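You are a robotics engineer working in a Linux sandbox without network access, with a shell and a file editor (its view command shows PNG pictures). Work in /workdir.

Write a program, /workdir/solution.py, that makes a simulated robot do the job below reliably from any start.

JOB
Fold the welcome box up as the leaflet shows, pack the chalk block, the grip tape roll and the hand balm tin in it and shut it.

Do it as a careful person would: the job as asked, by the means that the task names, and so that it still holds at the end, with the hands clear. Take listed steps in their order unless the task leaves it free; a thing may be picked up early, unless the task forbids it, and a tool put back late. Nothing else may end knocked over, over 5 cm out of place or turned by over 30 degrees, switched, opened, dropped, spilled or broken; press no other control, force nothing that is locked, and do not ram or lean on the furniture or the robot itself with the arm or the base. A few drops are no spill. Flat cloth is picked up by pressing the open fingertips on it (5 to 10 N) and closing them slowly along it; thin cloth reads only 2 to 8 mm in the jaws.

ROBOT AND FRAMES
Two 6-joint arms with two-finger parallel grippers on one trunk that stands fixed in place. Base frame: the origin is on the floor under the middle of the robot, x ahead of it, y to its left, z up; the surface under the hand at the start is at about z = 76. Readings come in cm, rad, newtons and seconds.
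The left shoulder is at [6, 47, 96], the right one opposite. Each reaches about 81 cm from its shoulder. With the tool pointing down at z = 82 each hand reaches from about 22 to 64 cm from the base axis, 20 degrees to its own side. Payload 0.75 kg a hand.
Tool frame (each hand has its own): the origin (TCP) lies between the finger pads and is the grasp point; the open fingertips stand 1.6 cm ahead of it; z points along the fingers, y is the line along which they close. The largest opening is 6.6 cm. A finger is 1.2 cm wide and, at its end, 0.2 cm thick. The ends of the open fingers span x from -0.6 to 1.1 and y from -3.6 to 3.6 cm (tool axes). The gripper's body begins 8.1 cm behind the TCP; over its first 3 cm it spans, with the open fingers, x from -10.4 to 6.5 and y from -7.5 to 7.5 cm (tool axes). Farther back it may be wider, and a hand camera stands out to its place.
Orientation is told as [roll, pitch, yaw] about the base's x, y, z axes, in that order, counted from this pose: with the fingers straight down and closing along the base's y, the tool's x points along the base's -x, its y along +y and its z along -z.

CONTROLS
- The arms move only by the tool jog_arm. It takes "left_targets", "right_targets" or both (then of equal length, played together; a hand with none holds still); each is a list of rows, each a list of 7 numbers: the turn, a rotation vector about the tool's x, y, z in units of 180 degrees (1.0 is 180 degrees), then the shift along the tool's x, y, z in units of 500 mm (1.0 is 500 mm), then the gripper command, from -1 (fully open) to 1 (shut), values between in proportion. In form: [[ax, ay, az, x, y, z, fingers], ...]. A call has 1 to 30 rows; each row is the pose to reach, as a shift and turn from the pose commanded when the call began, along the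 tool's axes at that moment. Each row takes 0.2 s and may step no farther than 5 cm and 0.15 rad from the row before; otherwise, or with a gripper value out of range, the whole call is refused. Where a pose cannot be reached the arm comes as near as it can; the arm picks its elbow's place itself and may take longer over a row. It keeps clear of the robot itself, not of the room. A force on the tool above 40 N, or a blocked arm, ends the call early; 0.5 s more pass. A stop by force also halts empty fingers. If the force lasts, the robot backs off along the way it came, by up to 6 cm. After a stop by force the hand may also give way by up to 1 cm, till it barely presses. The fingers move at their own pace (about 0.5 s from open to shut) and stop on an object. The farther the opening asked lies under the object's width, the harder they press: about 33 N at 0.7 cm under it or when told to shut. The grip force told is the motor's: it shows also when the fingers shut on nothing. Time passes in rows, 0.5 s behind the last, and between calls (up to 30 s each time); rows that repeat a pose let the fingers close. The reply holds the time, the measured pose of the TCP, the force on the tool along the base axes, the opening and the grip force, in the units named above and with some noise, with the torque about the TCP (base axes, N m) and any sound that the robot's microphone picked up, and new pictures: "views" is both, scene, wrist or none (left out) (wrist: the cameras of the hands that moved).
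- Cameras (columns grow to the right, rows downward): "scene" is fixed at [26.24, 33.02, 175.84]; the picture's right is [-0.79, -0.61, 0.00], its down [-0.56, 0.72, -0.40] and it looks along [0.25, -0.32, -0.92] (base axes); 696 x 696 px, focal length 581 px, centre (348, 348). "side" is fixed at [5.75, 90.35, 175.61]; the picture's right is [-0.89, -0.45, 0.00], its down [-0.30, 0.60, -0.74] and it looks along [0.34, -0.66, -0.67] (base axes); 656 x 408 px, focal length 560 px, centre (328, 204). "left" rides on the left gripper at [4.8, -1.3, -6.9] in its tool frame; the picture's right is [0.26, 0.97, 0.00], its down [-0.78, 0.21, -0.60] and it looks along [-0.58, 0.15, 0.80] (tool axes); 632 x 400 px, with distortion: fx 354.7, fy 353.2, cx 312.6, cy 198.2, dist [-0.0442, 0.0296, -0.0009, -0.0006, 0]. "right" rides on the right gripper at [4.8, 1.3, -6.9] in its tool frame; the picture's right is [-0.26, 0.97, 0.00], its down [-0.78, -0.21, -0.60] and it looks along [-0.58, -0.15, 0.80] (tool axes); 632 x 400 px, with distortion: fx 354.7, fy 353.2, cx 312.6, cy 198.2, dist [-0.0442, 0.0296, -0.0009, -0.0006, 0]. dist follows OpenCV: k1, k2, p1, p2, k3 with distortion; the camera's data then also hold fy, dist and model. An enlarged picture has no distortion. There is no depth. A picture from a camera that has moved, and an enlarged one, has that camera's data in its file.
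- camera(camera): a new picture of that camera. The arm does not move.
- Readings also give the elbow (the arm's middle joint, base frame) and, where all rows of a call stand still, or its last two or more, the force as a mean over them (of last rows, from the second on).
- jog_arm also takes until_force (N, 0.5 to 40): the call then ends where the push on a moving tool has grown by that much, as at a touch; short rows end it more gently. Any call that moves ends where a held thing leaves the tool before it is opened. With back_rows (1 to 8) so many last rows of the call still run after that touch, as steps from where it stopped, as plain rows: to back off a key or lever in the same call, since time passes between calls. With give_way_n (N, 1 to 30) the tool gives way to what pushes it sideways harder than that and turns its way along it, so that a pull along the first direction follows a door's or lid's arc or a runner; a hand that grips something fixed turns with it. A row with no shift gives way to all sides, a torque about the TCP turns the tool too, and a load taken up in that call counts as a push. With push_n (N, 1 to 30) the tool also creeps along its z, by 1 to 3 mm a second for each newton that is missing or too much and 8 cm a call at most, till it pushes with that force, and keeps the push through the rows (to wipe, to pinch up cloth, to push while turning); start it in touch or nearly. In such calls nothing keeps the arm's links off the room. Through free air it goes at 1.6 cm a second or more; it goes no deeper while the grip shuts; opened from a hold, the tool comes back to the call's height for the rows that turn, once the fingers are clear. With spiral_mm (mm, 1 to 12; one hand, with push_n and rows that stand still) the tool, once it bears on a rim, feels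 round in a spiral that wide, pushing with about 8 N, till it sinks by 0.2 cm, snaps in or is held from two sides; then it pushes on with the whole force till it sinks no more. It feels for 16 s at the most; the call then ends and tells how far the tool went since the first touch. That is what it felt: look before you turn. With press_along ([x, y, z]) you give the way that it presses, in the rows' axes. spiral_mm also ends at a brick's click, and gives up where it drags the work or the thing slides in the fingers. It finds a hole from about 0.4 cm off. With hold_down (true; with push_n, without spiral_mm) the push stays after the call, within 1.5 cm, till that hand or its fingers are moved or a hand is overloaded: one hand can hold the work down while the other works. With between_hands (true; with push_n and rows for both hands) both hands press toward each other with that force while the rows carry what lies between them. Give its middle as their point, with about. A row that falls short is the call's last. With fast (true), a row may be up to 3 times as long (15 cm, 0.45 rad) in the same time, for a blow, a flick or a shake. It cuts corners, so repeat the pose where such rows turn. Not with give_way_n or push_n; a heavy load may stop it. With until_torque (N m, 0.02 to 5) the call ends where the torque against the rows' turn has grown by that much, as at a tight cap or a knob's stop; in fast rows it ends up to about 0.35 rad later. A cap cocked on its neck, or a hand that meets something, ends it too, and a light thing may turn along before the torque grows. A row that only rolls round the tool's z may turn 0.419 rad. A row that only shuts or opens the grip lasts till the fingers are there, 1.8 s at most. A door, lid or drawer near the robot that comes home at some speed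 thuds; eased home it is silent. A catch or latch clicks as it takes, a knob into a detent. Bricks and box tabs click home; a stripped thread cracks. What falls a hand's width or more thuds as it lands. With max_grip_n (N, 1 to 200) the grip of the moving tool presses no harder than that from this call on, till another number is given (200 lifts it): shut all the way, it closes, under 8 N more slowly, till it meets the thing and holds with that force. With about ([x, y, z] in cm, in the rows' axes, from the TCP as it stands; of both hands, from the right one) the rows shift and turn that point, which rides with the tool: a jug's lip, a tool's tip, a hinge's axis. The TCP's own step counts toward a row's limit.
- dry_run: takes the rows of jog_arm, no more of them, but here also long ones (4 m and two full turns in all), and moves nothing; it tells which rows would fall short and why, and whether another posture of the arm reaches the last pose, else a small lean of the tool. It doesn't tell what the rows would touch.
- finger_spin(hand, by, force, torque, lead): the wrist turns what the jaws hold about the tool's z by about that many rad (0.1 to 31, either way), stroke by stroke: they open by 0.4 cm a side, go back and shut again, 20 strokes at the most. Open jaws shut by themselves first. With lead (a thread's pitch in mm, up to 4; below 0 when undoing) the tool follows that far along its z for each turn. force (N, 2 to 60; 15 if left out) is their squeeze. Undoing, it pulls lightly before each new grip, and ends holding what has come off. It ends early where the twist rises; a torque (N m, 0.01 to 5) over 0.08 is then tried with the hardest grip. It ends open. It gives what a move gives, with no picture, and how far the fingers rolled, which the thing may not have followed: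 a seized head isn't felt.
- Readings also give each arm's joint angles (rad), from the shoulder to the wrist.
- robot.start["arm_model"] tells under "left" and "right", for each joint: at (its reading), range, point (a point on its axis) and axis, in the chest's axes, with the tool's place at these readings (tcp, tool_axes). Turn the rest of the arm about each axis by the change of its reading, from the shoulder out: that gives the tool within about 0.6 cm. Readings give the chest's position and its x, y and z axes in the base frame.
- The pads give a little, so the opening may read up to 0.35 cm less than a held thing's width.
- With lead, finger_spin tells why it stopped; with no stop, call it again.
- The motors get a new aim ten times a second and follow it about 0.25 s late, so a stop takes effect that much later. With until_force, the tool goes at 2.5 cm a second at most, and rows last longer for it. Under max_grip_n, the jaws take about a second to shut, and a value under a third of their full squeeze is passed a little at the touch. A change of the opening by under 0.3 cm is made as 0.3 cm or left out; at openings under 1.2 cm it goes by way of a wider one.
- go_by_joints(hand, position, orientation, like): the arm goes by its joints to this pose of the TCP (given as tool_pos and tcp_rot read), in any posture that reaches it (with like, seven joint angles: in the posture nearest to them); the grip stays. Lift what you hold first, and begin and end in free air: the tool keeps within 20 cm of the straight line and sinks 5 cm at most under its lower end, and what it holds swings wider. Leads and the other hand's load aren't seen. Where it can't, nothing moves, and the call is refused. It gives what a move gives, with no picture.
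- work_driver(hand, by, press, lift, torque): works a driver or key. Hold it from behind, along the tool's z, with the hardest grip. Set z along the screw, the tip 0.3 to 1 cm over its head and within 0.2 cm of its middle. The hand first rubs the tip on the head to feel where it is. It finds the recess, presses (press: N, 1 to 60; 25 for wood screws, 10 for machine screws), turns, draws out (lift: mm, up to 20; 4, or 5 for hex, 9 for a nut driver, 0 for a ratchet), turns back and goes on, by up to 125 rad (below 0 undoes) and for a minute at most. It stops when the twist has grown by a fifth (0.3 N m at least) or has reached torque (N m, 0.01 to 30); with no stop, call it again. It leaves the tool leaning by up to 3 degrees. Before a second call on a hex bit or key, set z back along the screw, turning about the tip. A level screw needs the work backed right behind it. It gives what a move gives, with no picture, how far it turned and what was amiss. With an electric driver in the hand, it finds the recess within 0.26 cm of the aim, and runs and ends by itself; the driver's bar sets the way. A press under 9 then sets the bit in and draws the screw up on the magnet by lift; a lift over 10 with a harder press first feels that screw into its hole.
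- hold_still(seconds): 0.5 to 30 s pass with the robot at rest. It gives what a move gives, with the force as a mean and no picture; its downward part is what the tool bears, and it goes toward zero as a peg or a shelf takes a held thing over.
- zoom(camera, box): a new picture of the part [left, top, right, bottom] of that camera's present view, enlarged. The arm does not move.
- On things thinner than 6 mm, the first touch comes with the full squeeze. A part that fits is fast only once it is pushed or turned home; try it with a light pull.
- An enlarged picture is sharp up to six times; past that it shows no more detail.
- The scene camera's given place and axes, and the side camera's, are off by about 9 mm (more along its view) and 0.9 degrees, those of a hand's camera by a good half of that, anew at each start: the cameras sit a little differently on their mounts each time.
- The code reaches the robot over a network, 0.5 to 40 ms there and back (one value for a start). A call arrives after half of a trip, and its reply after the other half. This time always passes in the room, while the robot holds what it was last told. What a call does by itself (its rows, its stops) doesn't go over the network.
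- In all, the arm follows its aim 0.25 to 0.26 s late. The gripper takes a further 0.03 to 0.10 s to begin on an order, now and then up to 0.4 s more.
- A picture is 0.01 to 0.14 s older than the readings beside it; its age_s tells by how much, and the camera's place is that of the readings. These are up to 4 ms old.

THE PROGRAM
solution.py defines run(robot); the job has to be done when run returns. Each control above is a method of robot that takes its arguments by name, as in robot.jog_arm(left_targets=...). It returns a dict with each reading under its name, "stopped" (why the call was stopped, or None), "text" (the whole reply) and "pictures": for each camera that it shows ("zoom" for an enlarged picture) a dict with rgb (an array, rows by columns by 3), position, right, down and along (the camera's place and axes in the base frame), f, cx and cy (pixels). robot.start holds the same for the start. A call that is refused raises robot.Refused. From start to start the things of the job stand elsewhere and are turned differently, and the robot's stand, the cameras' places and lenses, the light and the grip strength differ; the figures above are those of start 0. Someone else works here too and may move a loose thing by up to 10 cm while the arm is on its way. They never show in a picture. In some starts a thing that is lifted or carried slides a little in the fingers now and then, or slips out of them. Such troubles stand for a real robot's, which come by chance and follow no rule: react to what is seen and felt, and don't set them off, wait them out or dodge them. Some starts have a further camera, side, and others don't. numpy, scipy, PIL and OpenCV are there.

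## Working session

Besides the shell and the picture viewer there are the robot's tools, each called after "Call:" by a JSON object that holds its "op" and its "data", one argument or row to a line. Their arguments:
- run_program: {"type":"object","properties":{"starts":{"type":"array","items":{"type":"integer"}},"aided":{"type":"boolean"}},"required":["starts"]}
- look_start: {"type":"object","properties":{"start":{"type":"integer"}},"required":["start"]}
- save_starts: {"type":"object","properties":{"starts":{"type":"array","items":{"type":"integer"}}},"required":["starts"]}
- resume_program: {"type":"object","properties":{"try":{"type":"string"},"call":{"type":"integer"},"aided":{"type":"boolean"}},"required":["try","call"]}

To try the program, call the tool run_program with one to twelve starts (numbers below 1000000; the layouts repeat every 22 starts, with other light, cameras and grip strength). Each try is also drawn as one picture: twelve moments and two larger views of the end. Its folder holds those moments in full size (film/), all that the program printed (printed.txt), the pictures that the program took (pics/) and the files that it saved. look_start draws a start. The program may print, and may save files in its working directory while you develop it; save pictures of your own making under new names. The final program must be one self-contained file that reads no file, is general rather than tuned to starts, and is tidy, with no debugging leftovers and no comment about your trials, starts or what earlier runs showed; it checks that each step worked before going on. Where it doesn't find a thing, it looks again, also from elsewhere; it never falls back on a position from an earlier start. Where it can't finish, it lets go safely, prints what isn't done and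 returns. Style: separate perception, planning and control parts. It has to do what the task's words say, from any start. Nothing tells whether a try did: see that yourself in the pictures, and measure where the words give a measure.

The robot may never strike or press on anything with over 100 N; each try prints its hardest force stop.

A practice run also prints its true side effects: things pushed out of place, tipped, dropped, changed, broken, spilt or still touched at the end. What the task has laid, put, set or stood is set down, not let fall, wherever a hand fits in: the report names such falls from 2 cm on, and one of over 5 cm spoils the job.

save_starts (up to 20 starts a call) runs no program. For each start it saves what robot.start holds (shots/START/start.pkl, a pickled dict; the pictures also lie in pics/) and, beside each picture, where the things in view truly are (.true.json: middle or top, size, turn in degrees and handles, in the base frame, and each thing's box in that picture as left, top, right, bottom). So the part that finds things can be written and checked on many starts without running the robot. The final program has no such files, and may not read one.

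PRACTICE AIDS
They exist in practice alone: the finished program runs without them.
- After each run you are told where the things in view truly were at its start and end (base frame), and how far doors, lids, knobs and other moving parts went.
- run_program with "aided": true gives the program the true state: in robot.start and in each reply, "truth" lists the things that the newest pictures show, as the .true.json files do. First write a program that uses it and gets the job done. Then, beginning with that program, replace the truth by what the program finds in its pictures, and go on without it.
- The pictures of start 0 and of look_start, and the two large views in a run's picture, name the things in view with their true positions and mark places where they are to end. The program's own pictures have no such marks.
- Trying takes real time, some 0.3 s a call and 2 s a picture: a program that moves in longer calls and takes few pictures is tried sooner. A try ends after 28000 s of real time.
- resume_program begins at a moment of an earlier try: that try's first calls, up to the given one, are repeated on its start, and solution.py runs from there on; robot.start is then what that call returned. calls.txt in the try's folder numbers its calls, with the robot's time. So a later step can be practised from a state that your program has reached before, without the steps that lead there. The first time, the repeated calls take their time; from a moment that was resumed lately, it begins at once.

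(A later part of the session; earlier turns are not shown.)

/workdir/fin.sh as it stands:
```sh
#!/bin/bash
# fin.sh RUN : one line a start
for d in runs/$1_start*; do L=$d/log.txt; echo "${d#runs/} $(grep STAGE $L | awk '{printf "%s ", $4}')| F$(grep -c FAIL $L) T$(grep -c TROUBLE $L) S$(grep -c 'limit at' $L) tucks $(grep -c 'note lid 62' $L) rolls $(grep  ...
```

Call:
{"op": "run_program", "data": {
  "starts": [66,67,68,69,70,71,72,73,74,75,76,77],
  "aided": true
}}

```text
start 66: the program ran to its end; ended at 1514 s after 634 calls; force stops 1, the hardest at 40 N; side effects: none; picture: runs/084_start66/film.png
truly, at the start (base frame, cm): welcome box middle [43.4, 12.1, 76.1], turned -54.0 degrees; chalk block middle [54.4, -19.2, 78.3], turned 165.0 degrees; welcome box inside top [43.6, 12.2, 76.3], turned -54.0 degrees; grip tape roll middle [45.9, -16.3, 78.1], turned 161.0 degrees; hand balm tin middle [37.3, -13.4, 78.1], turned 161.0 degrees; welcome box front wall middle [35.9, 6.5, 76.1], turned to -0.0 degrees (shut 90.0, open 0.0); welcome box left front ear middle [29.4, 15.1, 76.1], turned to -0.0 degrees (shut 90.0, open 0.0); welcome box wall top middle [33.9, 5.1, 76.1], turned to 0.0 degrees (shut 90.0, open 0.0); welcome box inner wall middle [31.9, 3.6, 76.1], turned to 0.0 degrees (shut 90.0, open 0.0); welcome box left side middle [37.0, 20.8, 76.1], turned to 0.0 degrees (shut 90.0, open 0.0); goods board middle [45.9, -16.3, 76.4], turned 161.0 degrees; welcome box right front ear middle [42.1, -2.3, 76.1], turned to -0.0 degrees (shut 90.0, open 0.0); welcome box right side middle [49.8, 3.3, 76.1], turned to -0.0 degrees (shut 90.0, open 0.0); welcome box back wall middle [51.0, 17.6, 76.1], turned to -0.0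 degrees (shut 90.0, open 0.0); welcome box left back ear middle [44.5, 26.2, 76.1], turned to 0.0 degrees (shut 90.0, open 0.0); welcome box right back ear middle [57.3, 8.8, 76.1], turned to 0.0 degrees (shut 90.0, open 0.0)
truly, at the end (base frame, cm): welcome box middle [40.3, 20.0, 76.2], turned -9.0 degrees; chalk block middle [40.4, 23.0, 77.7], turned -98.0 degrees; welcome box inside top [40.4, 20.1, 76.3], turned -9.0 degrees; grip tape roll middle [44.4, 18.2, 77.6], turned -156.0 degrees; hand balm tin middle [35.2, 19.7, 77.5], turned -163.0 degrees; teal t-shirt middle [34.8, -63.6, 79.0], its own corners (two of the hem, then the upper outer ends) [[27.1, -61.5, 76.2], [33.7, -66.4, 76.5], [33.6, -72.1, 76.1], [29.3, -54.6, 76.1]], the middle of its top edge [44.7, -66.0, 76.9], 18% lying open; table box right latch middle [59.3, -67.4, 87.9], turned to 148.0 degrees (shut 0.0, open 150.0); kitchen scale tare button middle [49.4, -86.5, 77.9], slid to -0.0 (shut 0.0, open 0.2); kitchen scale middle [58.0, -81.0, 76.9], turned -90.0 degrees
truly, parts that move: welcome box front wall turns from 90 (shut) to 0 (open) degrees: -0 at the start, -0.3 to 89.9 on the way, 89.3 at the end; welcome box left front ear turns from 90 (shut) to 0 (open) degrees: -0 at the start, -13.5 to 140.1 on the way, 89.5 at the end; welcome box wall top turns from 90 (shut) to 0 (open) degrees: 0 at the start, 0 to 158.1 on the way, 95.2 at the end; welcome box inner wall turns from 90 (shut) to 0 (open) degrees: 0 at the start, -1.2 to 108 on the way, 83.8 at the end; welcome box left side turns from 90 (shut) to 0 (open) degrees: 0 at the start, 0 to 140.8 on the way, 89.8 at the end; welcome box right front ear turns from 90 (shut) to 0 (open) degrees: -0 at the start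, -10.2 to 133.2 on the way, 89.5 at the end; welcome box right side turns from 90 (shut) to 0 (open) degrees: -0 at the start, -0 to 139.2 on the way, 89.8 at the end; welcome box back wall turns from 90 (shut) to 0 (open) degrees: -0 at the start, -0.9 to 90.6 on the way, 87.3 at the end

start 67: the program ran to its end; ended at 2468 s after 1100 calls; force stops 1, the hardest at 40 N; side effects: none; picture: runs/084_start67/film.png
truly, at the start (base frame, cm): welcome box middle [50.7, 19.2, 76.1], turned -27.0 degrees; chalk block middle [34.6, -14.1, 78.3], turned -6.0 degrees; welcome box inside top [50.7, 19.3, 76.3], turned -27.0 degrees; grip tape roll middle [43.5, -15.7, 78.1], turned -10.0 degrees; hand balm tin middle [52.4, -17.3, 78.1], turned -10.0 degrees; goods board middle [43.5, -15.7, 76.4], turned -10.0 degrees; welcome box left front ear middle [36.7, 15.7, 76.1], turned to -0.0 degrees (shut 90.0, open 0.0); welcome box inner wall middle [44.1, 6.5, 76.1], turned to 0.0 degrees (shut 90.0, open 0.0); welcome box wall top middle [45.2, 8.7, 76.1], turned to 0.0 degrees (shut 90.0, open 0.0); welcome box front wall middle [46.4, 10.9, 76.1], turned to -0.0 degrees (shut 90.0, open 0.0); welcome box left side middle [41.1, 24.2, 76.1], turned to 0.0 degrees (shut 90.0, open 0.0); table box left latch middle [63.7, -27.7, 87.9], turned to 148.0 degrees (shut 0.0, open 150.0); welcome box right front ear middle [55.9, 5.8, 76.1], turned to -0.0 degrees (shut 90.0, open 0.0); welcome box left back ear middle [45.3, 32.4, 76.1], turned to 0.0 degrees (shut 90.0, open 0.0); welcome box back wall middle [54.9, 27.5, 76.1], turned to -0.0 degrees (shut 90.0, open 0.0); welcome box right side middle [60.3, 14.2, 76.1], turned to -0.0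 degrees (shut 90.0, open 0.0)
truly, at the end (base frame, cm): welcome box middle [40.3, 18.1, 76.2], turned 1.0 degrees; chalk block middle [40.1, 20.9, 77.7], turned 92.0 degrees; welcome box inside top [40.3, 18.3, 76.3], turned 1.0 degrees; grip tape roll middle [44.7, 16.3, 77.6], turned 41.0 degrees; hand balm tin middle [35.8, 16.2, 77.5], turned 49.0 degrees; teal t-shirt middle [39.8, -58.5, 79.0], its own corners (two of the hem, then the upper outer ends) [[32.1, -56.5, 76.2], [38.7, -61.4, 76.5], [38.6, -67.1, 76.1], [34.3, -49.6, 76.1]], the middle of its top edge [49.7, -61.0, 76.9], 18% lying open; kitchen scale tare button middle [54.4, -81.5, 77.9], slid to -0.0 (shut 0.0, open 0.2); table box right latch middle [64.3, -62.3, 87.9], turned to 148.0 degrees (shut 0.0, open 150.0)
truly, parts that move: welcome box left front ear turns from 90 (shut) to 0 (open) degrees: -0 at the start, -10.6 to 134.2 on the way, 89.5 at the end; welcome box inner wall turns from 90 (shut) to 0 (open) degrees: 0 at the start, -1.2 to 107.7 on the way, 84 at the end; welcome box wall top turns from 90 (shut) to 0 (open) degrees: 0 at the start, 0 to 159.6 on the way, 95 at the end; welcome box front wall turns from 90 (shut) to 0 (open) degrees: -0 at the start, -0.2 to 89.9 on the way, 89.3 at the end; welcome box left side turns from 90 (shut) to 0 (open) degrees: 0 at the start, 0 to 139.4 on the way, 89.8 at the end; table box left latch turns from 0 (shut) to 150 (open) degrees: 148 at the start, 148 to 148 on the way, 148 at the end; welcome box right front ear turns from 90 (shut) to 0 (open) degrees: -0 at the start, -3.9 to 135.3 on the way, 89.5 at the end; welcome box left back ear turns from 90 (shut) to 0 (open) degrees: 0 at the start, -10.5 to 140.9 on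 the way, 86.7 at the end

start 68: the program ran to its end; ended at 1449 s after 617 calls; force stops 1, the hardest at 40 N; side effects: none; picture: runs/084_start68/film.png
truly, at the start (base frame, cm): welcome box middle [50.2, 23.1, 76.1], turned 0.0 degrees; chalk block middle [35.0, -9.4, 78.3], turned 15.0 degrees; welcome box inside top [50.2, 23.3, 76.3], turned 0.0 degrees; grip tape roll middle [43.8, -7.6, 78.1], turned 11.0 degrees; hand balm tin middle [52.6, -5.8, 78.1], turned 11.0 degrees; welcome box left side middle [39.3, 23.0, 76.1], turned to 0.0 degrees (shut 90.0, open 0.0); welcome box left back ear middle [39.3, 32.3, 76.1], turned to 0.0 degrees (shut 90.0, open 0.0); welcome box back wall middle [50.1, 32.4, 76.1], turned to -0.0 degrees (shut 90.0, open 0.0); welcome box left lid wing middle [40.2, 41.4, 76.1], turned to 0.0 degrees (shut 90.0, open 0.0); welcome box left front ear middle [39.4, 13.5, 76.1], turned to -0.0 degrees (shut 90.0, open 0.0); welcome box lid middle [50.0, 41.2, 76.1], turned to -0.0 degrees (shut 90.0, open 0.0); welcome box front wall middle [50.2, 13.8, 76.1], turned to -0.0 degrees (shut 90.0, open 0.0); welcome box wall top middle [50.2, 11.3, 76.1], turned to 0.0 degrees (shut 90.0, open 0.0); welcome box right side middle [61.0, 23.2, 76.1], turned to 0.0 degrees (shut 90.0, open 0.0); welcome box right back ear middle [60.9, 32.5, 76.1], turned to 0.0 degrees (shut 90.0, open 0.0); welcome box inner wall middle [50.3, 8.9, 76.1], turned to 0.0 degrees (shut 90.0, open 0.0)
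truly, at the end (base frame, cm): welcome box middle [40.0, 20.0, 76.1], turned -11.0 degrees; chalk block middle [40.4, 23.1, 77.7], turned 79.0 degrees; welcome box inside top [40.1, 20.2, 76.3], turned -11.0 degrees; grip tape roll middle [44.5, 18.0, 77.5], turned 55.0 degrees; hand balm tin middle [35.0, 19.8, 77.5], turned 50.0 degrees; teal t-shirt middle [34.8, -53.6, 79.0], its own corners (two of the hem, then the upper outer ends) [[27.1, -51.5, 76.2], [33.7, -56.4, 76.5], [33.6, -62.1, 76.1], [29.3, -44.6, 76.1]], the middle of its top edge [44.7, -56.0, 76.9], 18% lying open; kitchen scale middle [58.0, -71.0, 76.9], turned -90.0 degrees
truly, parts that move: welcome box left side turns from 90 (shut) to 0 (open) degrees: 0 at the start, 0 to 142.6 on the way, 89.8 at the end; welcome box left back ear turns from 90 (shut) to 0 (open) degrees: 0 at the start, -18.4 to 140.4 on the way, 89.3 at the end; welcome box back wall turns from 90 (shut) to 0 (open) degrees: -0 at the start, -1.6 to 90.6 on the way, 87.2 at the end; welcome box left lid wing turns from 90 (shut) to 0 (open) degrees: 0 at the start, 0 to 151 on the way, 87.5 at the end; welcome box left front ear turns from 90 (shut) to 0 (open) degrees: -0 at the start, -18.4 to 135.4 on the way, 89.5 at the end; welcome box lid turns from 90 (shut) to 0 (open) degrees: -0 at the start, -0.5 to 95.6 on the way, 95.6 at the end; welcome box front wall turns from 90 (shut) to 0 (open) degrees: -0 at the start, -0.3 to 89.9 on the way, 89.3 at the end; welcome box wall top turns from 90 (shut) to 0 (open) degrees: 0 at the start, -0.1 to 98.3 on the way, 95 at the end

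start 69: the program ran to its end; ended at 1617 s after 676 calls; force stops 2, the hardest at 40 N; side effects: none; picture: runs/084_start69/film.png
truly, at the start (base frame, cm): welcome box middle [44.9, 35.8, 76.1], turned -129.0 degrees; chalk block middle [36.8, -4.3, 78.3], turned 25.0 degrees; welcome box inside top [45.0, 35.7, 76.3], turned -129.0 degrees; grip tape roll middle [45.2, -1.0, 78.1], turned 21.0 degrees; hand balm tin middle [53.6, 2.2, 78.1], turned 21.0 degrees; goods board middle [45.2, -1.0, 76.4], turned 21.0 degrees; table box left latch middle [58.7, -12.7, 87.9], turned to 148.0 degrees (shut 0.0, open 150.0); welcome box right back ear middle [45.2, 21.6, 76.1], turned to 0.0 degrees (shut 90.0, open 0.0); welcome box right lid wing middle [52.9, 16.5, 76.1], turned to 0.0 degrees (shut 90.0, open 0.0); welcome box right side middle [38.0, 27.4, 76.1], turned to 0.0 degrees (shut 90.0, open 0.0); welcome box right front ear middle [30.7, 33.5, 76.1], turned to -0.0 degrees (shut 90.0, open 0.0); welcome box front wall middle [37.7, 41.7, 76.1], turned to -0.0 degrees (shut 90.0, open 0.0); welcome box wall top middle [35.7, 43.3, 76.1], turned to -0.0 degrees (shut 90.0, open 0.0); welcome box back wall middle [52.1, 29.9, 76.1], turned to -0.0 degrees (shut 90.0, open 0.0); welcome box inner wall middle [33.8, 44.8, 76.1], turned to -0.0 degrees (shut 90.0, open 0.0); welcome box left side middle [51.7, 44.2, 76.1], turned to 0.0 degrees (shut 90.0, open 0.0)
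truly, at the end (base frame, cm): welcome box middle [41.3, 19.3, 76.1], turned -12.0 degrees; chalk block middle [41.7, 22.3, 77.7], turned 79.0 degrees; welcome box inside top [41.3, 19.4, 76.3], turned -12.0 degrees; grip tape roll middle [45.4, 17.0, 77.5], turned 60.0 degrees; hand balm tin middle [36.5, 18.8, 77.5], turned 52.0 degrees; kitchen scale tare button middle [49.4, -66.5, 77.9], slid to -0.0 (shut 0.0, open 0.2); teal t-shirt middle [34.8, -43.6, 79.0], its own corners (two of the hem, then the upper outer ends) [[27.1, -41.5, 76.2], [33.7, -46.4, 76.5], [33.6, -52.1, 76.1], [29.3, -34.6, 76.1]], the middle of its top edge [44.7, -46.0, 76.9], 18% lying open; kitchen scale middle [58.0, -61.0, 76.9], turned -90.0 degrees
truly, parts that move: table box left latch turns from 0 (shut) to 150 (open) degrees: 148 at the start, 148 to 148 on the way, 148 at the end; welcome box right back ear turns from 90 (shut) to 0 (open) degrees: 0 at the start, -5.9 to 146.2 on the way, 89.4 at the end; welcome box right lid wing turns from 90 (shut) to 0 (open) degrees: 0 at the start, 0 to 148.8 on the way, 87.8 at the end; welcome box right side turns from 90 (shut) to 0 (open) degrees: 0 at the start, 0 to 137.2 on the way, 89.7 at the end; welcome box right front ear turns from 90 (shut) to 0 (open) degrees: -0 at the start, -6 to 128 on the way, 89.5 at the end; welcome box front wall turns from 90 (shut) to 0 (open) degrees: -0 at the start, -0.2 to 90.6 on the way, 89.4 at the end; welcome box wall top turns from 90 (shut) to 0 (open) degrees: -0 at the start, -0 to 158.7 on the way, 93.4 at the end; welcome box back wall turns from 90 (shut) to 0 (open) degrees: -0 at the start, -0.8 to 90.6 on the way, 87.2 at the end

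start 70: the program ran to its end; ended at 1474 s after 628 calls; force stops 2, the hardest at 40 N; side effects: none; picture: runs/084_start70/film.png
truly, at the start (base frame, cm): welcome box middle [50.2, 19.1, 76.1], turned -17.0 degrees; chalk block middle [57.5, -17.7, 78.3], turned 159.0 degrees; welcome box inside top [50.2, 19.3, 76.3], turned -17.0 degrees; grip tape roll middle [49.4, -13.8, 78.1], turned 155.0 degrees; hand balm tin middle [41.3, -10.0, 78.1], turned 155.0 degrees; welcome box left front ear middle [37.1, 13.1, 76.1], turned to -0.0 degrees (shut 90.0, open 0.0); welcome box left side middle [39.8, 22.3, 76.1], turned to 0.0 degrees (shut 90.0, open 0.0); welcome box front wall middle [47.5, 10.2, 76.1], turned to -0.0 degrees (shut 90.0, open 0.0); welcome box wall top middle [46.8, 7.8, 76.1], turned to 0.0 degrees (shut 90.0, open 0.0); welcome box inner wall middle [46.1, 5.5, 76.1], turned to 0.0 degrees (shut 90.0, open 0.0); welcome box left back ear middle [42.5, 31.1, 76.1], turned to 0.0 degrees (shut 90.0, open 0.0); welcome box back wall middle [52.9, 28.1, 76.1], turned to -0.0 degrees (shut 90.0, open 0.0); welcome box right front ear middle [57.8, 6.9, 76.1], turned to -0.0 degrees (shut 90.0, open 0.0); welcome box right side middle [60.5, 16.0, 76.1], turned to 0.0 degrees (shut 90.0, open 0.0); welcome box left lid wing middle [46.1, 39.6, 76.1], turned to 0.0 degrees (shut 90.0, open 0.0); welcome box lid middle [55.4, 36.5, 76.1], turned to 0.0 degrees (shut 90.0, open 0.0)
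truly, at the end (base frame, cm): welcome box middle [41.5, 19.9, 76.2], turned -9.0 degrees; chalk block middle [41.7, 23.0, 77.7], turned -99.0 degrees; welcome box inside top [41.6, 20.1, 76.3], turned -9.0 degrees; grip tape roll middle [45.8, 18.1, 77.6], turned -162.0 degrees; hand balm tin middle [36.7, 19.5, 77.5], turned -156.0 degrees; teal t-shirt middle [39.8, -58.6, 79.0], its own corners (two of the hem, then the upper outer ends) [[32.1, -56.5, 76.2], [38.7, -61.4, 76.5], [38.6, -67.1, 76.1], [34.3, -49.6, 76.1]], the middle of its top edge [49.7, -61.0, 76.9], 18% lying open; table box right latch middle [64.3, -62.4, 87.9], turned to 148.0 degrees (shut 0.0, open 150.0)
truly, parts that move: welcome box left front ear turns from 90 (shut) to 0 (open) degrees: -0 at the start, -9.1 to 135.3 on the way, 89.5 at the end; welcome box left side turns from 90 (shut) to 0 (open) degrees: 0 at the start, 0 to 138.7 on the way, 89.8 at the end; welcome box front wall turns from 90 (shut) to 0 (open) degrees: -0 at the start, -0.2 to 89.9 on the way, 89.3 at the end; welcome box wall top turns from 90 (shut) to 0 (open) degrees: 0 at the start, 0 to 158.3 on the way, 95.1 at the end; welcome box inner wall turns from 90 (shut) to 0 (open) degrees: 0 at the start, -1.2 to 108 on the way, 83.9 at the end; welcome box left back ear turns from 90 (shut) to 0 (open) degrees: 0 at the start, -9.1 to 143.6 on the way, 89.3 at the end; welcome box back wall turns from 90 (shut) to 0 (open) degrees: -0 at the start, -0.7 to 90.6 on the way, 87.2 at the end; welcome box right front ear turns from 90 (shut) to 0 (open) degrees: -0 at the start, -16.1 to 128.4 on the way, 89.5 at the end

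start 71: the program ran to its end; ended at 1396 s after 584 calls; force stops 0; side effects: none; picture: runs/084_start71/film.png
truly, at the start (base frame, cm): welcome box middle [41.8, 18.2, 76.1], turned -91.0 degrees; chalk block middle [47.4, -8.4, 78.3], turned -174.0 degrees; welcome box inside top [41.9, 18.2, 76.3], turned -91.0 degrees; grip tape roll middle [38.5, -8.7, 78.1], turned -178.0 degrees; hand balm tin middle [29.5, -9.0, 78.1], turned -178.0 degrees; goods board middle [38.5, -8.7, 76.4], turned -178.0 degrees; welcome box left side middle [42.0, 29.0, 76.1], turned to 0.0 degrees (shut 90.0, open 0.0); welcome box left back ear middle [51.3, 28.8, 76.1], turned to 0.0 degrees (shut 90.0, open 0.0); welcome box back wall middle [51.1, 18.0, 76.1], turned to -0.0 degrees (shut 90.0, open 0.0); welcome box left front ear middle [32.5, 29.2, 76.1], turned to -0.0 degrees (shut 90.0, open 0.0); welcome box front wall middle [32.5, 18.4, 76.1], turned to -0.0 degrees (shut 90.0, open 0.0); welcome box right front ear middle [32.0, 7.6, 76.1], turned to -0.0 degrees (shut 90.0, open 0.0); welcome box wall top middle [30.0, 18.4, 76.1], turned to -0.0 degrees (shut 90.0, open 0.0); welcome box right side middle [41.6, 7.4, 76.1], turned to 0.0 degrees (shut 90.0, open 0.0); welcome box inner wall middle [27.5, 18.5, 76.1], turned to 0.0 degrees (shut 90.0, open 0.0); welcome box left lid wing middle [60.4, 27.6, 76.1], turned to 0.0 degrees (shut 90.0, open 0.0)
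truly, at the end (base frame, cm): welcome box middle [41.1, 19.6, 76.1], turned -10.0 degrees; chalk block middle [41.4, 22.5, 77.7], turned -100.0 degrees; welcome box inside top [41.1, 19.8, 76.3], turned -10.0 degrees; grip tape roll middle [45.3, 17.1, 77.5], turned -111.0 degrees; hand balm tin middle [36.2, 19.1, 77.5], turned -121.0 degrees; teal t-shirt middle [34.8, -53.6, 79.0], its own corners (two of the hem, then the upper outer ends) [[27.1, -51.5, 76.2], [33.7, -56.4, 76.5], [33.6, -62.1, 76.1], [29.3, -44.6, 76.1]], the middle of its top edge [44.7, -56.0, 76.9], 18% lying open; table box right latch middle [59.3, -57.4, 87.9], turned to 148.0 degrees (shut 0.0, open 150.0); kitchen scale middle [58.0, -71.0, 76.9], turned -90.0 degrees
truly, parts that move: welcome box left side turns from 90 (shut) to 0 (open) degrees: 0 at the start, 0 to 138.9 on the way, 89.4 at the end; welcome box left back ear turns from 90 (shut) to 0 (open) degrees: 0 at the start, -6.8 to 144.8 on the way, 89.4 at the end; welcome box back wall turns from 90 (shut) to 0 (open) degrees: -0 at the start, -0.8 to 90.6 on the way, 87.1 at the end; welcome box left front ear turns from 90 (shut) to 0 (open) degrees: -0 at the start, -6.5 to 144.4 on the way, 89.5 at the end; welcome box front wall turns from 90 (shut) to 0 (open) degrees: -0 at the start, -0.1 to 89.7 on the way, 89.3 at the end; welcome box right front ear turns from 90 (shut) to 0 (open) degrees: -0 at the start, -13 to 129.4 on the way, 89.5 at the end; welcome box wall top turns from 90 (shut) to 0 (open) degrees: -0 at the start, -0 to 98.3 on the way, 87.4 at the end; welcome box right side turns from 90 (shut) to 0 (open) degrees: 0 at the start, 0 to 140.6 on the way, 89.4 at the end

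start 72: the program ran to its end; ended at 1531 s after 653 calls; force stops 1, the hardest at 40 N; side effects: none; picture: runs/084_start72/film.png
truly, at the start (base frame, cm): welcome box middle [41.5, 14.4, 76.1], turned -57.0 degrees; chalk block middle [28.1, -11.1, 78.3], turned -10.0 degrees; welcome box inside top [41.6, 14.5, 76.3], turned -57.0 degrees; grip tape roll middle [36.8, -13.3, 78.1], turned -14.0 degrees; hand balm tin middle [45.5, -15.5, 78.1], turned -14.0 degrees; goods board middle [36.8, -13.3, 76.4], turned -14.0 degrees; table box left latch middle [58.7, -27.7, 87.9], turned to 148.0 degrees (shut 0.0, open 150.0); welcome box front wall middle [33.6, 9.3, 76.1], turned to -0.0 degrees (shut 90.0, open 0.0); welcome box wall top middle [31.5, 8.0, 76.1], turned to 0.0 degrees (shut 90.0, open 0.0); welcome box left front ear middle [27.6, 18.3, 76.1], turned to -0.0 degrees (shut 90.0, open 0.0); welcome box inner wall middle [29.5, 6.6, 76.1], turned to 0.0 degrees (shut 90.0, open 0.0); welcome box left side middle [35.6, 23.5, 76.1], turned to -0.0 degrees (shut 90.0, open 0.0); welcome box right front ear middle [39.3, 0.1, 76.1], turned to 0.0 degrees (shut 90.0, open 0.0); welcome box right side middle [47.3, 5.3, 76.1], turned to 0.0 degrees (shut 90.0, open 0.0); welcome box back wall middle [49.3, 19.4, 76.1], turned to -0.0 degrees (shut 90.0, open 0.0); welcome box left back ear middle [43.4, 28.4, 76.1], turned to 0.0 degrees (shut 90.0, open 0.0)
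truly, at the end (base frame, cm): welcome box middle [40.9, 19.0, 76.2], turned -13.0 degrees; chalk block middle [41.3, 22.1, 77.7], turned -12.0 degrees; welcome box inside top [41.0, 19.1, 76.3], turned -13.0 degrees; grip tape roll middle [45.1, 16.9, 77.6], turned 14.0 degrees; hand balm tin middle [36.0, 18.9, 77.5], turned 26.0 degrees; teal t-shirt middle [34.8, -58.6, 79.0], its own corners (two of the hem, then the upper outer ends) [[27.1, -56.5, 76.2], [33.7, -61.4, 76.5], [33.6, -67.1, 76.1], [29.3, -49.6, 76.1]], the middle of its top edge [44.7, -61.0, 76.9], 18% lying open; kitchen scale tare button middle [49.4, -81.5, 77.9], slid to -0.0 (shut 0.0, open 0.2); table box right latch middle [59.3, -62.4, 87.9], turned to 148.0 degrees (shut 0.0, open 150.0); kitchen scale middle [58.0, -76.0, 76.9], turned -90.0 degrees
truly, parts that move: table box left latch turns from 0 (shut) to 150 (open) degrees: 148 at the start, 148 to 148 on the way, 148 at the end; welcome box front wall turns from 90 (shut) to 0 (open) degrees: -0 at the start, -0.2 to 92.2 on the way, 89.3 at the end; welcome box wall top turns from 90 (shut) to 0 (open) degrees: 0 at the start, 0 to 158.7 on the way, 95.1 at the end; welcome box left front ear turns from 90 (shut) to 0 (open) degrees: -0 at the start, -11.7 to 134.3 on the way, 89.5 at the end; welcome box inner wall turns from 90 (shut) to 0 (open) degrees: 0 at the start, -1.1 to 108.6 on the way, 84 at the end; welcome box left side turns from 90 (shut) to 0 (open) degrees: -0 at the start, -0 to 140 on the way, 89.8 at the end; welcome box right front ear turns from 90 (shut) to 0 (open) degrees: 0 at the start, -5.9 to 130.8 on the way, 89.5 at the end; welcome box right side turns from 90 (shut) to 0 (open) degrees: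 0 at the start, 0 to 137.1 on the way, 89.8 at the end

start 73: the program ran to its end; ended at 1437 s after 603 calls; force stops 0; side effects: none; picture: runs/084_start73/film.png
truly, at the start (base frame, cm): welcome box middle [42.4, 16.7, 76.1], turned -89.0 degrees; chalk block middle [36.8, -1.7, 78.3], turned -92.0 degrees; welcome box inside top [42.5, 16.7, 76.3], turned -89.0 degrees; grip tape roll middle [35.8, -10.6, 78.1], turned -96.0 degrees; hand balm tin middle [34.8, -19.6, 78.1], turned -96.0 degrees; welcome box front wall middle [33.0, 16.5, 76.1], turned to -0.0 degrees (shut 90.0, open 0.0); welcome box wall top middle [30.5, 16.4, 76.1], turned to -0.0 degrees (shut 90.0, open 0.0); welcome box inner wall middle [28.1, 16.4, 76.1], turned to 0.0 degrees (shut 90.0, open 0.0); welcome box right front ear middle [33.1, 5.7, 76.1], turned to -0.0 degrees (shut 90.0, open 0.0); goods board middle [35.8, -10.6, 76.4], turned -96.0 degrees; welcome box right side middle [42.6, 5.9, 76.1], turned to 0.0 degrees (shut 90.0, open 0.0); welcome box left front ear middle [32.6, 27.3, 76.1], turned to -0.0 degrees (shut 90.0, open 0.0); welcome box left side middle [42.1, 27.5, 76.1], turned to 0.0 degrees (shut 90.0, open 0.0); table box left latch middle [58.7, -22.7, 87.9], turned to 148.0 degrees (shut 0.0, open 150.0); welcome box back wall middle [51.7, 16.9, 76.1], turned to -0.0 degrees (shut 90.0, open 0.0); welcome box right back ear middle [51.8, 6.1, 76.1], turned to 0.0 degrees (shut 90.0, open 0.0)
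truly, at the end (base frame, cm): welcome box middle [40.7, 20.0, 76.2], turned -11.0 degrees; chalk block middle [40.9, 22.9, 77.7], turned -11.0 degrees; welcome box inside top [40.8, 20.1, 76.3], turned -11.0 degrees; grip tape roll middle [45.0, 18.0, 77.6], turned -44.0 degrees; hand balm tin middle [35.8, 19.8, 77.5], turned -59.0 degrees; teal t-shirt middle [34.8, -53.6, 79.0], its own corners (two of the hem, then the upper outer ends) [[27.1, -51.5, 76.2], [33.7, -56.4, 76.5], [33.6, -62.1, 76.1], [29.3, -44.6, 76.1]], the middle of its top edge [44.7, -56.0, 76.9], 18% lying open; kitchen scale tare button middle [49.4, -76.5, 77.9], slid to -0.0 (shut 0.0, open 0.2); table box right latch middle [59.3, -57.4, 87.9], turned to 148.0 degrees (shut 0.0, open 150.0); kitchen scale middle [58.0, -71.0, 76.9], turned -90.0 degrees
truly, parts that move: welcome box front wall turns from 90 (shut) to 0 (open) degrees: -0 at the start, -0.2 to 89.8 on the way, 89.3 at the end; welcome box wall top turns from 90 (shut) to 0 (open) degrees: -0 at the start, -0 to 158.2 on the way, 95.1 at the end; welcome box inner wall turns from 90 (shut) to 0 (open) degrees: 0 at the start, -1.1 to 106 on the way, 84 at the end; welcome box right front ear turns from 90 (shut) to 0 (open) degrees: -0 at the start, -9.6 to 127 on the way, 89.5 at the end; welcome box right side turns from 90 (shut) to 0 (open) degrees: 0 at the start, 0 to 139.5 on the way, 89.8 at the end; welcome box left front ear turns from 90 (shut) to 0 (open) degrees: -0 at the start, -9.3 to 138.3 on the way, 89.5 at the end; welcome box left side turns from 90 (shut) to 0 (open) degrees: 0 at the start, 0 to 138.8 on the way, 89.8 at the end; table box left latch turns from 0 (shut) to 150 (open) degrees: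 148 at the start, 148 to 148 on the way, 148 at the end

start 74: the program ran to its end; ended at 1846 s after 771 calls; force stops 1, the hardest at 40 N; side effects: none; picture: runs/084_start74/film.png
truly, at the start (base frame, cm): welcome box middle [44.1, 22.1, 76.1], turned -78.0 degrees; chalk block middle [32.1, -4.7, 78.3], turned -5.0 degrees; welcome box inside top [44.2, 22.2, 76.3], turned -78.0 degrees; grip tape roll middle [41.0, -6.1, 78.1], turned -9.0 degrees; hand balm tin middle [49.9, -7.4, 78.1], turned -9.0 degrees; table box left latch middle [58.7, -17.7, 87.9], turned to 148.0 degrees (shut 0.0, open 150.0); goods board middle [41.0, -6.1, 76.4], turned -9.0 degrees; welcome box front wall middle [34.9, 20.3, 76.1], turned to -0.0 degrees (shut 90.0, open 0.0); welcome box wall top middle [32.5, 19.8, 76.1], turned to 0.0 degrees (shut 90.0, open 0.0); welcome box inner wall middle [30.1, 19.3, 76.1], turned to 0.0 degrees (shut 90.0, open 0.0); welcome box left front ear middle [32.6, 30.8, 76.1], turned to -0.0 degrees (shut 90.0, open 0.0); storage box middle [59.0, -35.0, 84.0], turned -89.0 degrees; welcome box left side middle [41.9, 32.7, 76.1], turned to 0.0 degrees (shut 90.0, open 0.0); welcome box right front ear middle [36.9, 9.6, 76.1], turned to 0.0 degrees (shut 90.0, open 0.0); welcome box right side middle [46.2, 11.5, 76.1], turned to 0.0 degrees (shut 90.0, open 0.0); welcome box back wall middle [53.2, 24.0, 76.1], turned to 0.0 degrees (shut 90.0, open 0.0)
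truly, at the end (base frame, cm): welcome box middle [41.3, 19.3, 76.2], turned -11.0 degrees; chalk block middle [41.7, 22.5, 77.7], turned -11.0 degrees; welcome box inside top [41.3, 19.4, 76.3], turned -11.0 degrees; grip tape roll middle [45.4, 17.4, 77.6], turned 37.0 degrees; hand balm tin middle [36.6, 19.2, 77.5], turned 28.0 degrees; teal t-shirt middle [34.8, -48.6, 79.0], its own corners (two of the hem, then the upper outer ends) [[27.1, -46.5, 76.2], [33.7, -51.4, 76.5], [33.6, -57.1, 76.1], [29.3, -39.6, 76.1]], the middle of its top edge [44.7, -51.0, 76.9], 18% lying open; kitchen scale tare button middle [49.4, -71.5, 77.9], slid to -0.0 (shut 0.0, open 0.2); kitchen scale middle [58.0, -66.0, 76.9], turned -90.0 degrees
truly, parts that move: table box left latch turns from 0 (shut) to 150 (open) degrees: 148 at the start, 148 to 148 on the way, 148 at the end; welcome box front wall turns from 90 (shut) to 0 (open) degrees: -0 at the start, -0.2 to 92.6 on the way, 89.3 at the end; welcome box wall top turns from 90 (shut) to 0 (open) degrees: 0 at the start, 0 to 158 on the way, 95.1 at the end; welcome box inner wall turns from 90 (shut) to 0 (open) degrees: 0 at the start, -1.1 to 108 on the way, 83.9 at the end; welcome box left front ear turns from 90 (shut) to 0 (open) degrees: -0 at the start, -8.4 to 141.2 on the way, 89.5 at the end; welcome box left side turns from 90 (shut) to 0 (open) degrees: 0 at the start, 0 to 138.3 on the way, 89.8 at the end; welcome box right front ear turns from 90 (shut) to 0 (open) degrees: 0 at the start, -9.6 to 132.9 on the way, 89.5 at the end; welcome box right side turns from 90 (shut) to 0 (open) degrees: 0 at the start, 0 to 139 on the way, 89.8 at the end

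start 75: the program ran to its end; ended at 1748 s after 726 calls; force stops 2, the hardest at 40 N; side effects: none; picture: runs/084_start75/film.png
truly, at the start (base frame, cm): welcome box middle [56.7, 30.2, 76.1], turned -22.0 degrees; chalk block middle [40.5, 9.0, 78.3], turned -87.0 degrees; welcome box inside top [56.7, 30.4, 76.3], turned -22.0 degrees; grip tape roll middle [40.4, 0.0, 78.1], turned -91.0 degrees; hand balm tin middle [40.3, -9.0, 78.1], turned -91.0 degrees; goods board middle [40.4, 0.0, 76.4], turned -91.0 degrees; welcome box left side middle [46.6, 34.3, 76.1], turned to 0.0 degrees (shut 90.0, open 0.0); welcome box left front ear middle [43.1, 25.4, 76.1], turned to -0.0 degrees (shut 90.0, open 0.0); welcome box left back ear middle [50.1, 42.8, 76.1], turned to 0.0 degrees (shut 90.0, open 0.0); welcome box front wall middle [53.2, 21.6, 76.1], turned to -0.0 degrees (shut 90.0, open 0.0); welcome box wall top middle [52.3, 19.3, 76.1], turned to 0.0 degrees (shut 90.0, open 0.0); welcome box inner wall middle [51.3, 17.0, 76.1], turned to 0.0 degrees (shut 90.0, open 0.0); welcome box back wall middle [60.2, 38.9, 76.1], turned to -0.0 degrees (shut 90.0, open 0.0); welcome box left lid wing middle [54.5, 51.0, 76.1], turned to 0.0 degrees (shut 90.0, open 0.0); table box left latch middle [68.7, -12.7, 87.9], turned to 148.0 degrees (shut 0.0, open 150.0); welcome box lid middle [63.5, 47.0, 76.1], turned to -0.0 degrees (shut 90.0, open 0.0)
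truly, at the end (base frame, cm): welcome box middle [41.2, 20.1, 76.2], turned -10.0 degrees; chalk block middle [41.6, 22.9, 77.7], turned -10.0 degrees; welcome box inside top [41.2, 20.3, 76.3], turned -10.0 degrees; grip tape roll middle [45.3, 18.1, 77.6], turned -45.0 degrees; hand balm tin middle [36.1, 19.7, 77.5], turned -40.0 degrees; teal t-shirt middle [44.8, -43.5, 79.0], its own corners (two of the hem, then the upper outer ends) [[37.1, -41.5, 76.2], [43.7, -46.4, 76.5], [43.6, -52.1, 76.1], [39.3, -34.6, 76.1]], the middle of its top edge [54.7, -46.0, 76.9], 18% lying open
truly, parts that move: welcome box left side turns from 90 (shut) to 0 (open) degrees: 0 at the start, 0 to 140.5 on the way, 89.8 at the end; welcome box left front ear turns from 90 (shut) to 0 (open) degrees: -0 at the start, -9.4 to 128.2 on the way, 89.5 at the end; welcome box left back ear turns from 90 (shut) to 0 (open) degrees: 0 at the start, -9.7 to 140.4 on the way, 89.3 at the end; welcome box front wall turns from 90 (shut) to 0 (open) degrees: -0 at the start, -2.6 to 89.9 on the way, 89.3 at the end; welcome box wall top turns from 90 (shut) to 0 (open) degrees: 0 at the start, -0.1 to 159 on the way, 95.1 at the end; welcome box inner wall turns from 90 (shut) to 0 (open) degrees: 0 at the start, -1.2 to 108.3 on the way, 84 at the end; welcome box back wall turns from 90 (shut) to 0 (open) degrees: -0 at the start, -0.7 to 90.6 on the way, 87.2 at the end; welcome box left lid wing turns from 90 (shut) to 0 (open) degrees: 0 at the start, 0 to 151.8 on the way, 89.5 at the end

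start 76: the program ran to its end; ended at 1531 s after 638 calls; force stops 0; side effects: none; picture: runs/084_start76/film.png
truly, at the start (base frame, cm): welcome box middle [47.2, 18.2, 76.1], turned -27.0 degrees; chalk block middle [31.2, -4.1, 78.3], turned -66.0 degrees; welcome box inside top [47.3, 18.4, 76.3], turned -27.0 degrees; grip tape roll middle [34.3, -12.5, 78.1], turned -70.0 degrees; hand balm tin middle [37.5, -20.9, 78.1], turned -70.0 degrees; welcome box left front ear middle [33.2, 14.7, 76.1], turned to -0.0 degrees (shut 90.0, open 0.0); welcome box left side middle [37.6, 23.2, 76.1], turned to 0.0 degrees (shut 90.0, open 0.0); welcome box front wall middle [42.9, 10.0, 76.1], turned to -0.0 degrees (shut 90.0, open 0.0); welcome box wall top middle [41.8, 7.7, 76.1], turned to 0.0 degrees (shut 90.0, open 0.0); welcome box inner wall middle [40.6, 5.6, 76.1], turned to 0.0 degrees (shut 90.0, open 0.0); goods board middle [34.3, -12.5, 76.4], turned -70.0 degrees; welcome box left back ear middle [41.9, 31.4, 76.1], turned to 0.0 degrees (shut 90.0, open 0.0); table box left latch middle [58.7, -22.7, 87.9], turned to 148.0 degrees (shut 0.0, open 150.0); welcome box right front ear middle [52.4, 4.8, 76.1], turned to -0.0 degrees (shut 90.0, open 0.0); welcome box back wall middle [51.5, 26.5, 76.1], turned to -0.0 degrees (shut 90.0, open 0.0); welcome box right side middle [56.8, 13.3, 76.1], turned to -0.0 degrees (shut 90.0, open 0.0)
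truly, at the end (base frame, cm): welcome box middle [41.5, 19.7, 76.1], turned -11.0 degrees; chalk block middle [41.6, 22.8, 77.7], turned -11.0 degrees; welcome box inside top [41.6, 19.8, 76.3], turned -11.0 degrees; grip tape roll middle [45.3, 17.8, 77.5], turned -16.0 degrees; hand balm tin middle [36.3, 19.4, 77.5], turned -30.0 degrees; teal t-shirt middle [34.8, -53.6, 79.0], its own corners (two of the hem, then the upper outer ends) [[27.1, -51.5, 76.2], [33.7, -56.4, 76.5], [33.6, -62.1, 76.1], [29.3, -44.6, 76.1]], the middle of its top edge [44.7, -56.0, 76.9], 18% lying open; table box right latch middle [59.3, -57.4, 87.9], turned to 148.0 degrees (shut 0.0, open 150.0); kitchen scale middle [58.0, -71.0, 76.9], turned -90.0 degrees
truly, parts that move: welcome box left front ear turns from 90 (shut) to 0 (open) degrees: -0 at the start, -6.4 to 137.7 on the way, 89.5 at the end; welcome box left side turns from 90 (shut) to 0 (open) degrees: 0 at the start, 0 to 137.4 on the way, 89.5 at the end; welcome box front wall turns from 90 (shut) to 0 (open) degrees: -0 at the start, -0.2 to 89.7 on the way, 89.3 at the end; welcome box wall top turns from 90 (shut) to 0 (open) degrees: 0 at the start, 0 to 158.1 on the way, 92.2 at the end; welcome box inner wall turns from 90 (shut) to 0 (open) degrees: 0 at the start, -1 to 107.6 on the way, 86.9 at the end; welcome box left back ear turns from 90 (shut) to 0 (open) degrees: 0 at the start, -6.4 to 140 on the way, 89.3 at the end; table box left latch turns from 0 (shut) to 150 (open) degrees: 148 at the start, 148 to 148 on the way, 148 at the end; welcome box right front ear turns from 90 (shut) to 0 (open) degrees: -0 at the start, -8 to 127.9 on the way, 89.5 at the end

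start 77: the program ran to its end; ended at 1578 s after 674 calls; force stops 1, the hardest at 40 N; side effects: none; picture: runs/084_start77/film.png
truly, at the start (base frame, cm): welcome box middle [44.6, 14.9, 76.1], turned 33.0 degrees; chalk block middle [34.0, -15.2, 78.3], turned -2.0 degrees; welcome box inside top [44.5, 15.0, 76.3], turned 33.0 degrees; grip tape roll middle [42.9, -16.1, 78.1], turned -6.0 degrees; hand balm tin middle [51.9, -17.1, 78.1], turned -6.0 degrees; welcome box left side middle [35.5, 8.9, 76.1], turned to -0.0 degrees (shut 90.0, open 0.0); welcome box left back ear middle [30.5, 16.7, 76.1], turned to 0.0 degrees (shut 90.0, open 0.0); goods board middle [42.9, -16.1, 76.4], turned -6.0 degrees; welcome box left front ear middle [40.8, 1.0, 76.1], turned to -0.0 degrees (shut 90.0, open 0.0); welcome box back wall middle [39.5, 22.7, 76.1], turned to -0.0 degrees (shut 90.0, open 0.0); table box left latch middle [58.7, -32.7, 87.9], turned to 148.0 degrees (shut 0.0, open 150.0); welcome box front wall middle [49.7, 7.1, 76.1], turned to -0.0 degrees (shut 90.0, open 0.0); welcome box left lid wing middle [26.3, 24.9, 76.1], turned to 0.0 degrees (shut 90.0, open 0.0); welcome box wall top middle [51.1, 5.0, 76.1], turned to 0.0 degrees (shut 90.0, open 0.0); welcome box inner wall middle [52.4, 2.9, 76.1], turned to 0.0 degrees (shut 90.0, open 0.0); welcome box lid middle [34.7, 30.0, 76.1], turned to -0.0 degrees (shut 90.0, open 0.0)
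truly, at the end (base frame, cm): welcome box middle [41.4, 19.5, 76.1], turned -11.0 degrees; chalk block middle [41.7, 22.6, 77.7], turned 79.0 degrees; welcome box inside top [41.4, 19.7, 76.3], turned -11.0 degrees; grip tape roll middle [45.4, 17.5, 77.5], turned 32.0 degrees; teal t-shirt middle [34.8, -63.6, 79.0], its own corners (two of the hem, then the upper outer ends) [[27.1, -61.5, 76.2], [33.7, -66.4, 76.5], [33.6, -72.1, 76.1], [29.3, -54.6, 76.1]], the middle of its top edge [44.7, -66.0, 76.9], 18% lying open; kitchen scale tare button middle [49.4, -86.5, 77.9], slid to -0.0 (shut 0.0, open 0.2); kitchen scale middle [58.0, -81.0, 76.9], turned -90.0 degrees
truly, parts that move: welcome box left side turns from 90 (shut) to 0 (open) degrees: -0 at the start, -0 to 136.9 on the way, 89.8 at the end; welcome box left back ear turns from 90 (shut) to 0 (open) degrees: 0 at the start, -6.1 to 139.8 on the way, 89.3 at the end; welcome box left front ear turns from 90 (shut) to 0 (open) degrees: -0 at the start, -6.1 to 140.3 on the way, 89.5 at the end; welcome box back wall turns from 90 (shut) to 0 (open) degrees: -0 at the start, -0.8 to 90.6 on the way, 87.2 at the end; table box left latch turns from 0 (shut) to 150 (open) degrees: 148 at the start, 148 to 148 on the way, 148 at the end; welcome box front wall turns from 90 (shut) to 0 (open) degrees: -0 at the start, -0.1 to 89.7 on the way, 89.3 at the end; welcome box left lid wing turns from 90 (shut) to 0 (open) degrees: 0 at the start, 0 to 149.6 on the way, 88.2 at the end; welcome box wall top turns from 90 (shut) to 0 (open) degrees: 0 at the start, 0 to 98 on the way, 95 at the end
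```

```bash
cd /workdir; ./fin.sh 084
```

```text
084_start66 0 19 120 164 248 324 433 498 592 | F0 T0 S1 tucks 1 rolls 1 clicks 2 | back=87 lid=94 flap=70? | true lid=96 back=87 flap=84 
084_start67 0 19 126 171 254 324 424 489 592 | F31 T3 S1 tucks 9 rolls 1 clicks 2 | back=76 lid=22 flap=43 | true flap=17 lid=56 back=52 Stopped, as the lid does not stay shut. Not done: shutting the box.
084_start68 0 19 112 186 269 341 441 506 572 | F3 T0 S1 tucks 1 rolls 1 clicks 2 | back=87 lid=95 flap=48? | true lid=96 back=87 flap=84 
084_start69 0 20 121 195 281 400 523 588 634 | F3 T0 S2 tucks 1 rolls 2 clicks 2 | back=87 lid=95 flap=85? | true lid=95 back=87 flap=82 
084_start70 0 20 109 153 241 312 400 465 545 | F1 T0 S2 tucks 2 rolls 1 clicks 2 | back=87 lid=95 flap=55? | true lid=96 back=87 flap=84 
084_start71 0 19 123 168 227 299 399 464 538 | F0 T0 S0 tucks 1 rolls 1 clicks 2 | back=87 lid=94 flap=55? | true lid=94 back=87 flap=85 
084_start72 0 19 108 152 248 331 462 527 611 | F0 T0 S1 tucks 1 rolls 1 clicks 2 | back=87 lid=95 flap=40? | true lid=96 back=87 flap=84 
084_start73 0 19 112 157 251 323 433 498 561 | F0 T0 S0 tucks 1 rolls 1 clicks 2 | back=87 lid=94 flap=85? | true lid=96 back=87 flap=84 
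084_start74 0 19 119 163 247 345 451 598 661 | F6 T0 S1 tucks 2 rolls 2 clicks 2 | back=87 lid=94 flap=47? | true lid=93 back=87 flap=86 
084_start75 0 19 213 282 380 450 569 634 681 | F1 T0 S2 tucks 1 rolls 1 clicks 2 | back=86 lid=95 flap=47? | true lid=96 back=87 flap=84 
084_start76 0 20 130 179 275 351 468 533 596 | F0 T0 S0 tucks 1 rolls 1 clicks 2 | back=87 lid=94 flap=85? | true lid=95 back=87 flap=84 
084_start77 0 20 113 157 245 317 437 538 632 | F2 T0 S1 tucks 1 rolls 1 clicks 2 | back=86 lid=95 flap=55? | true lid=96 back=87 flap=84 
```

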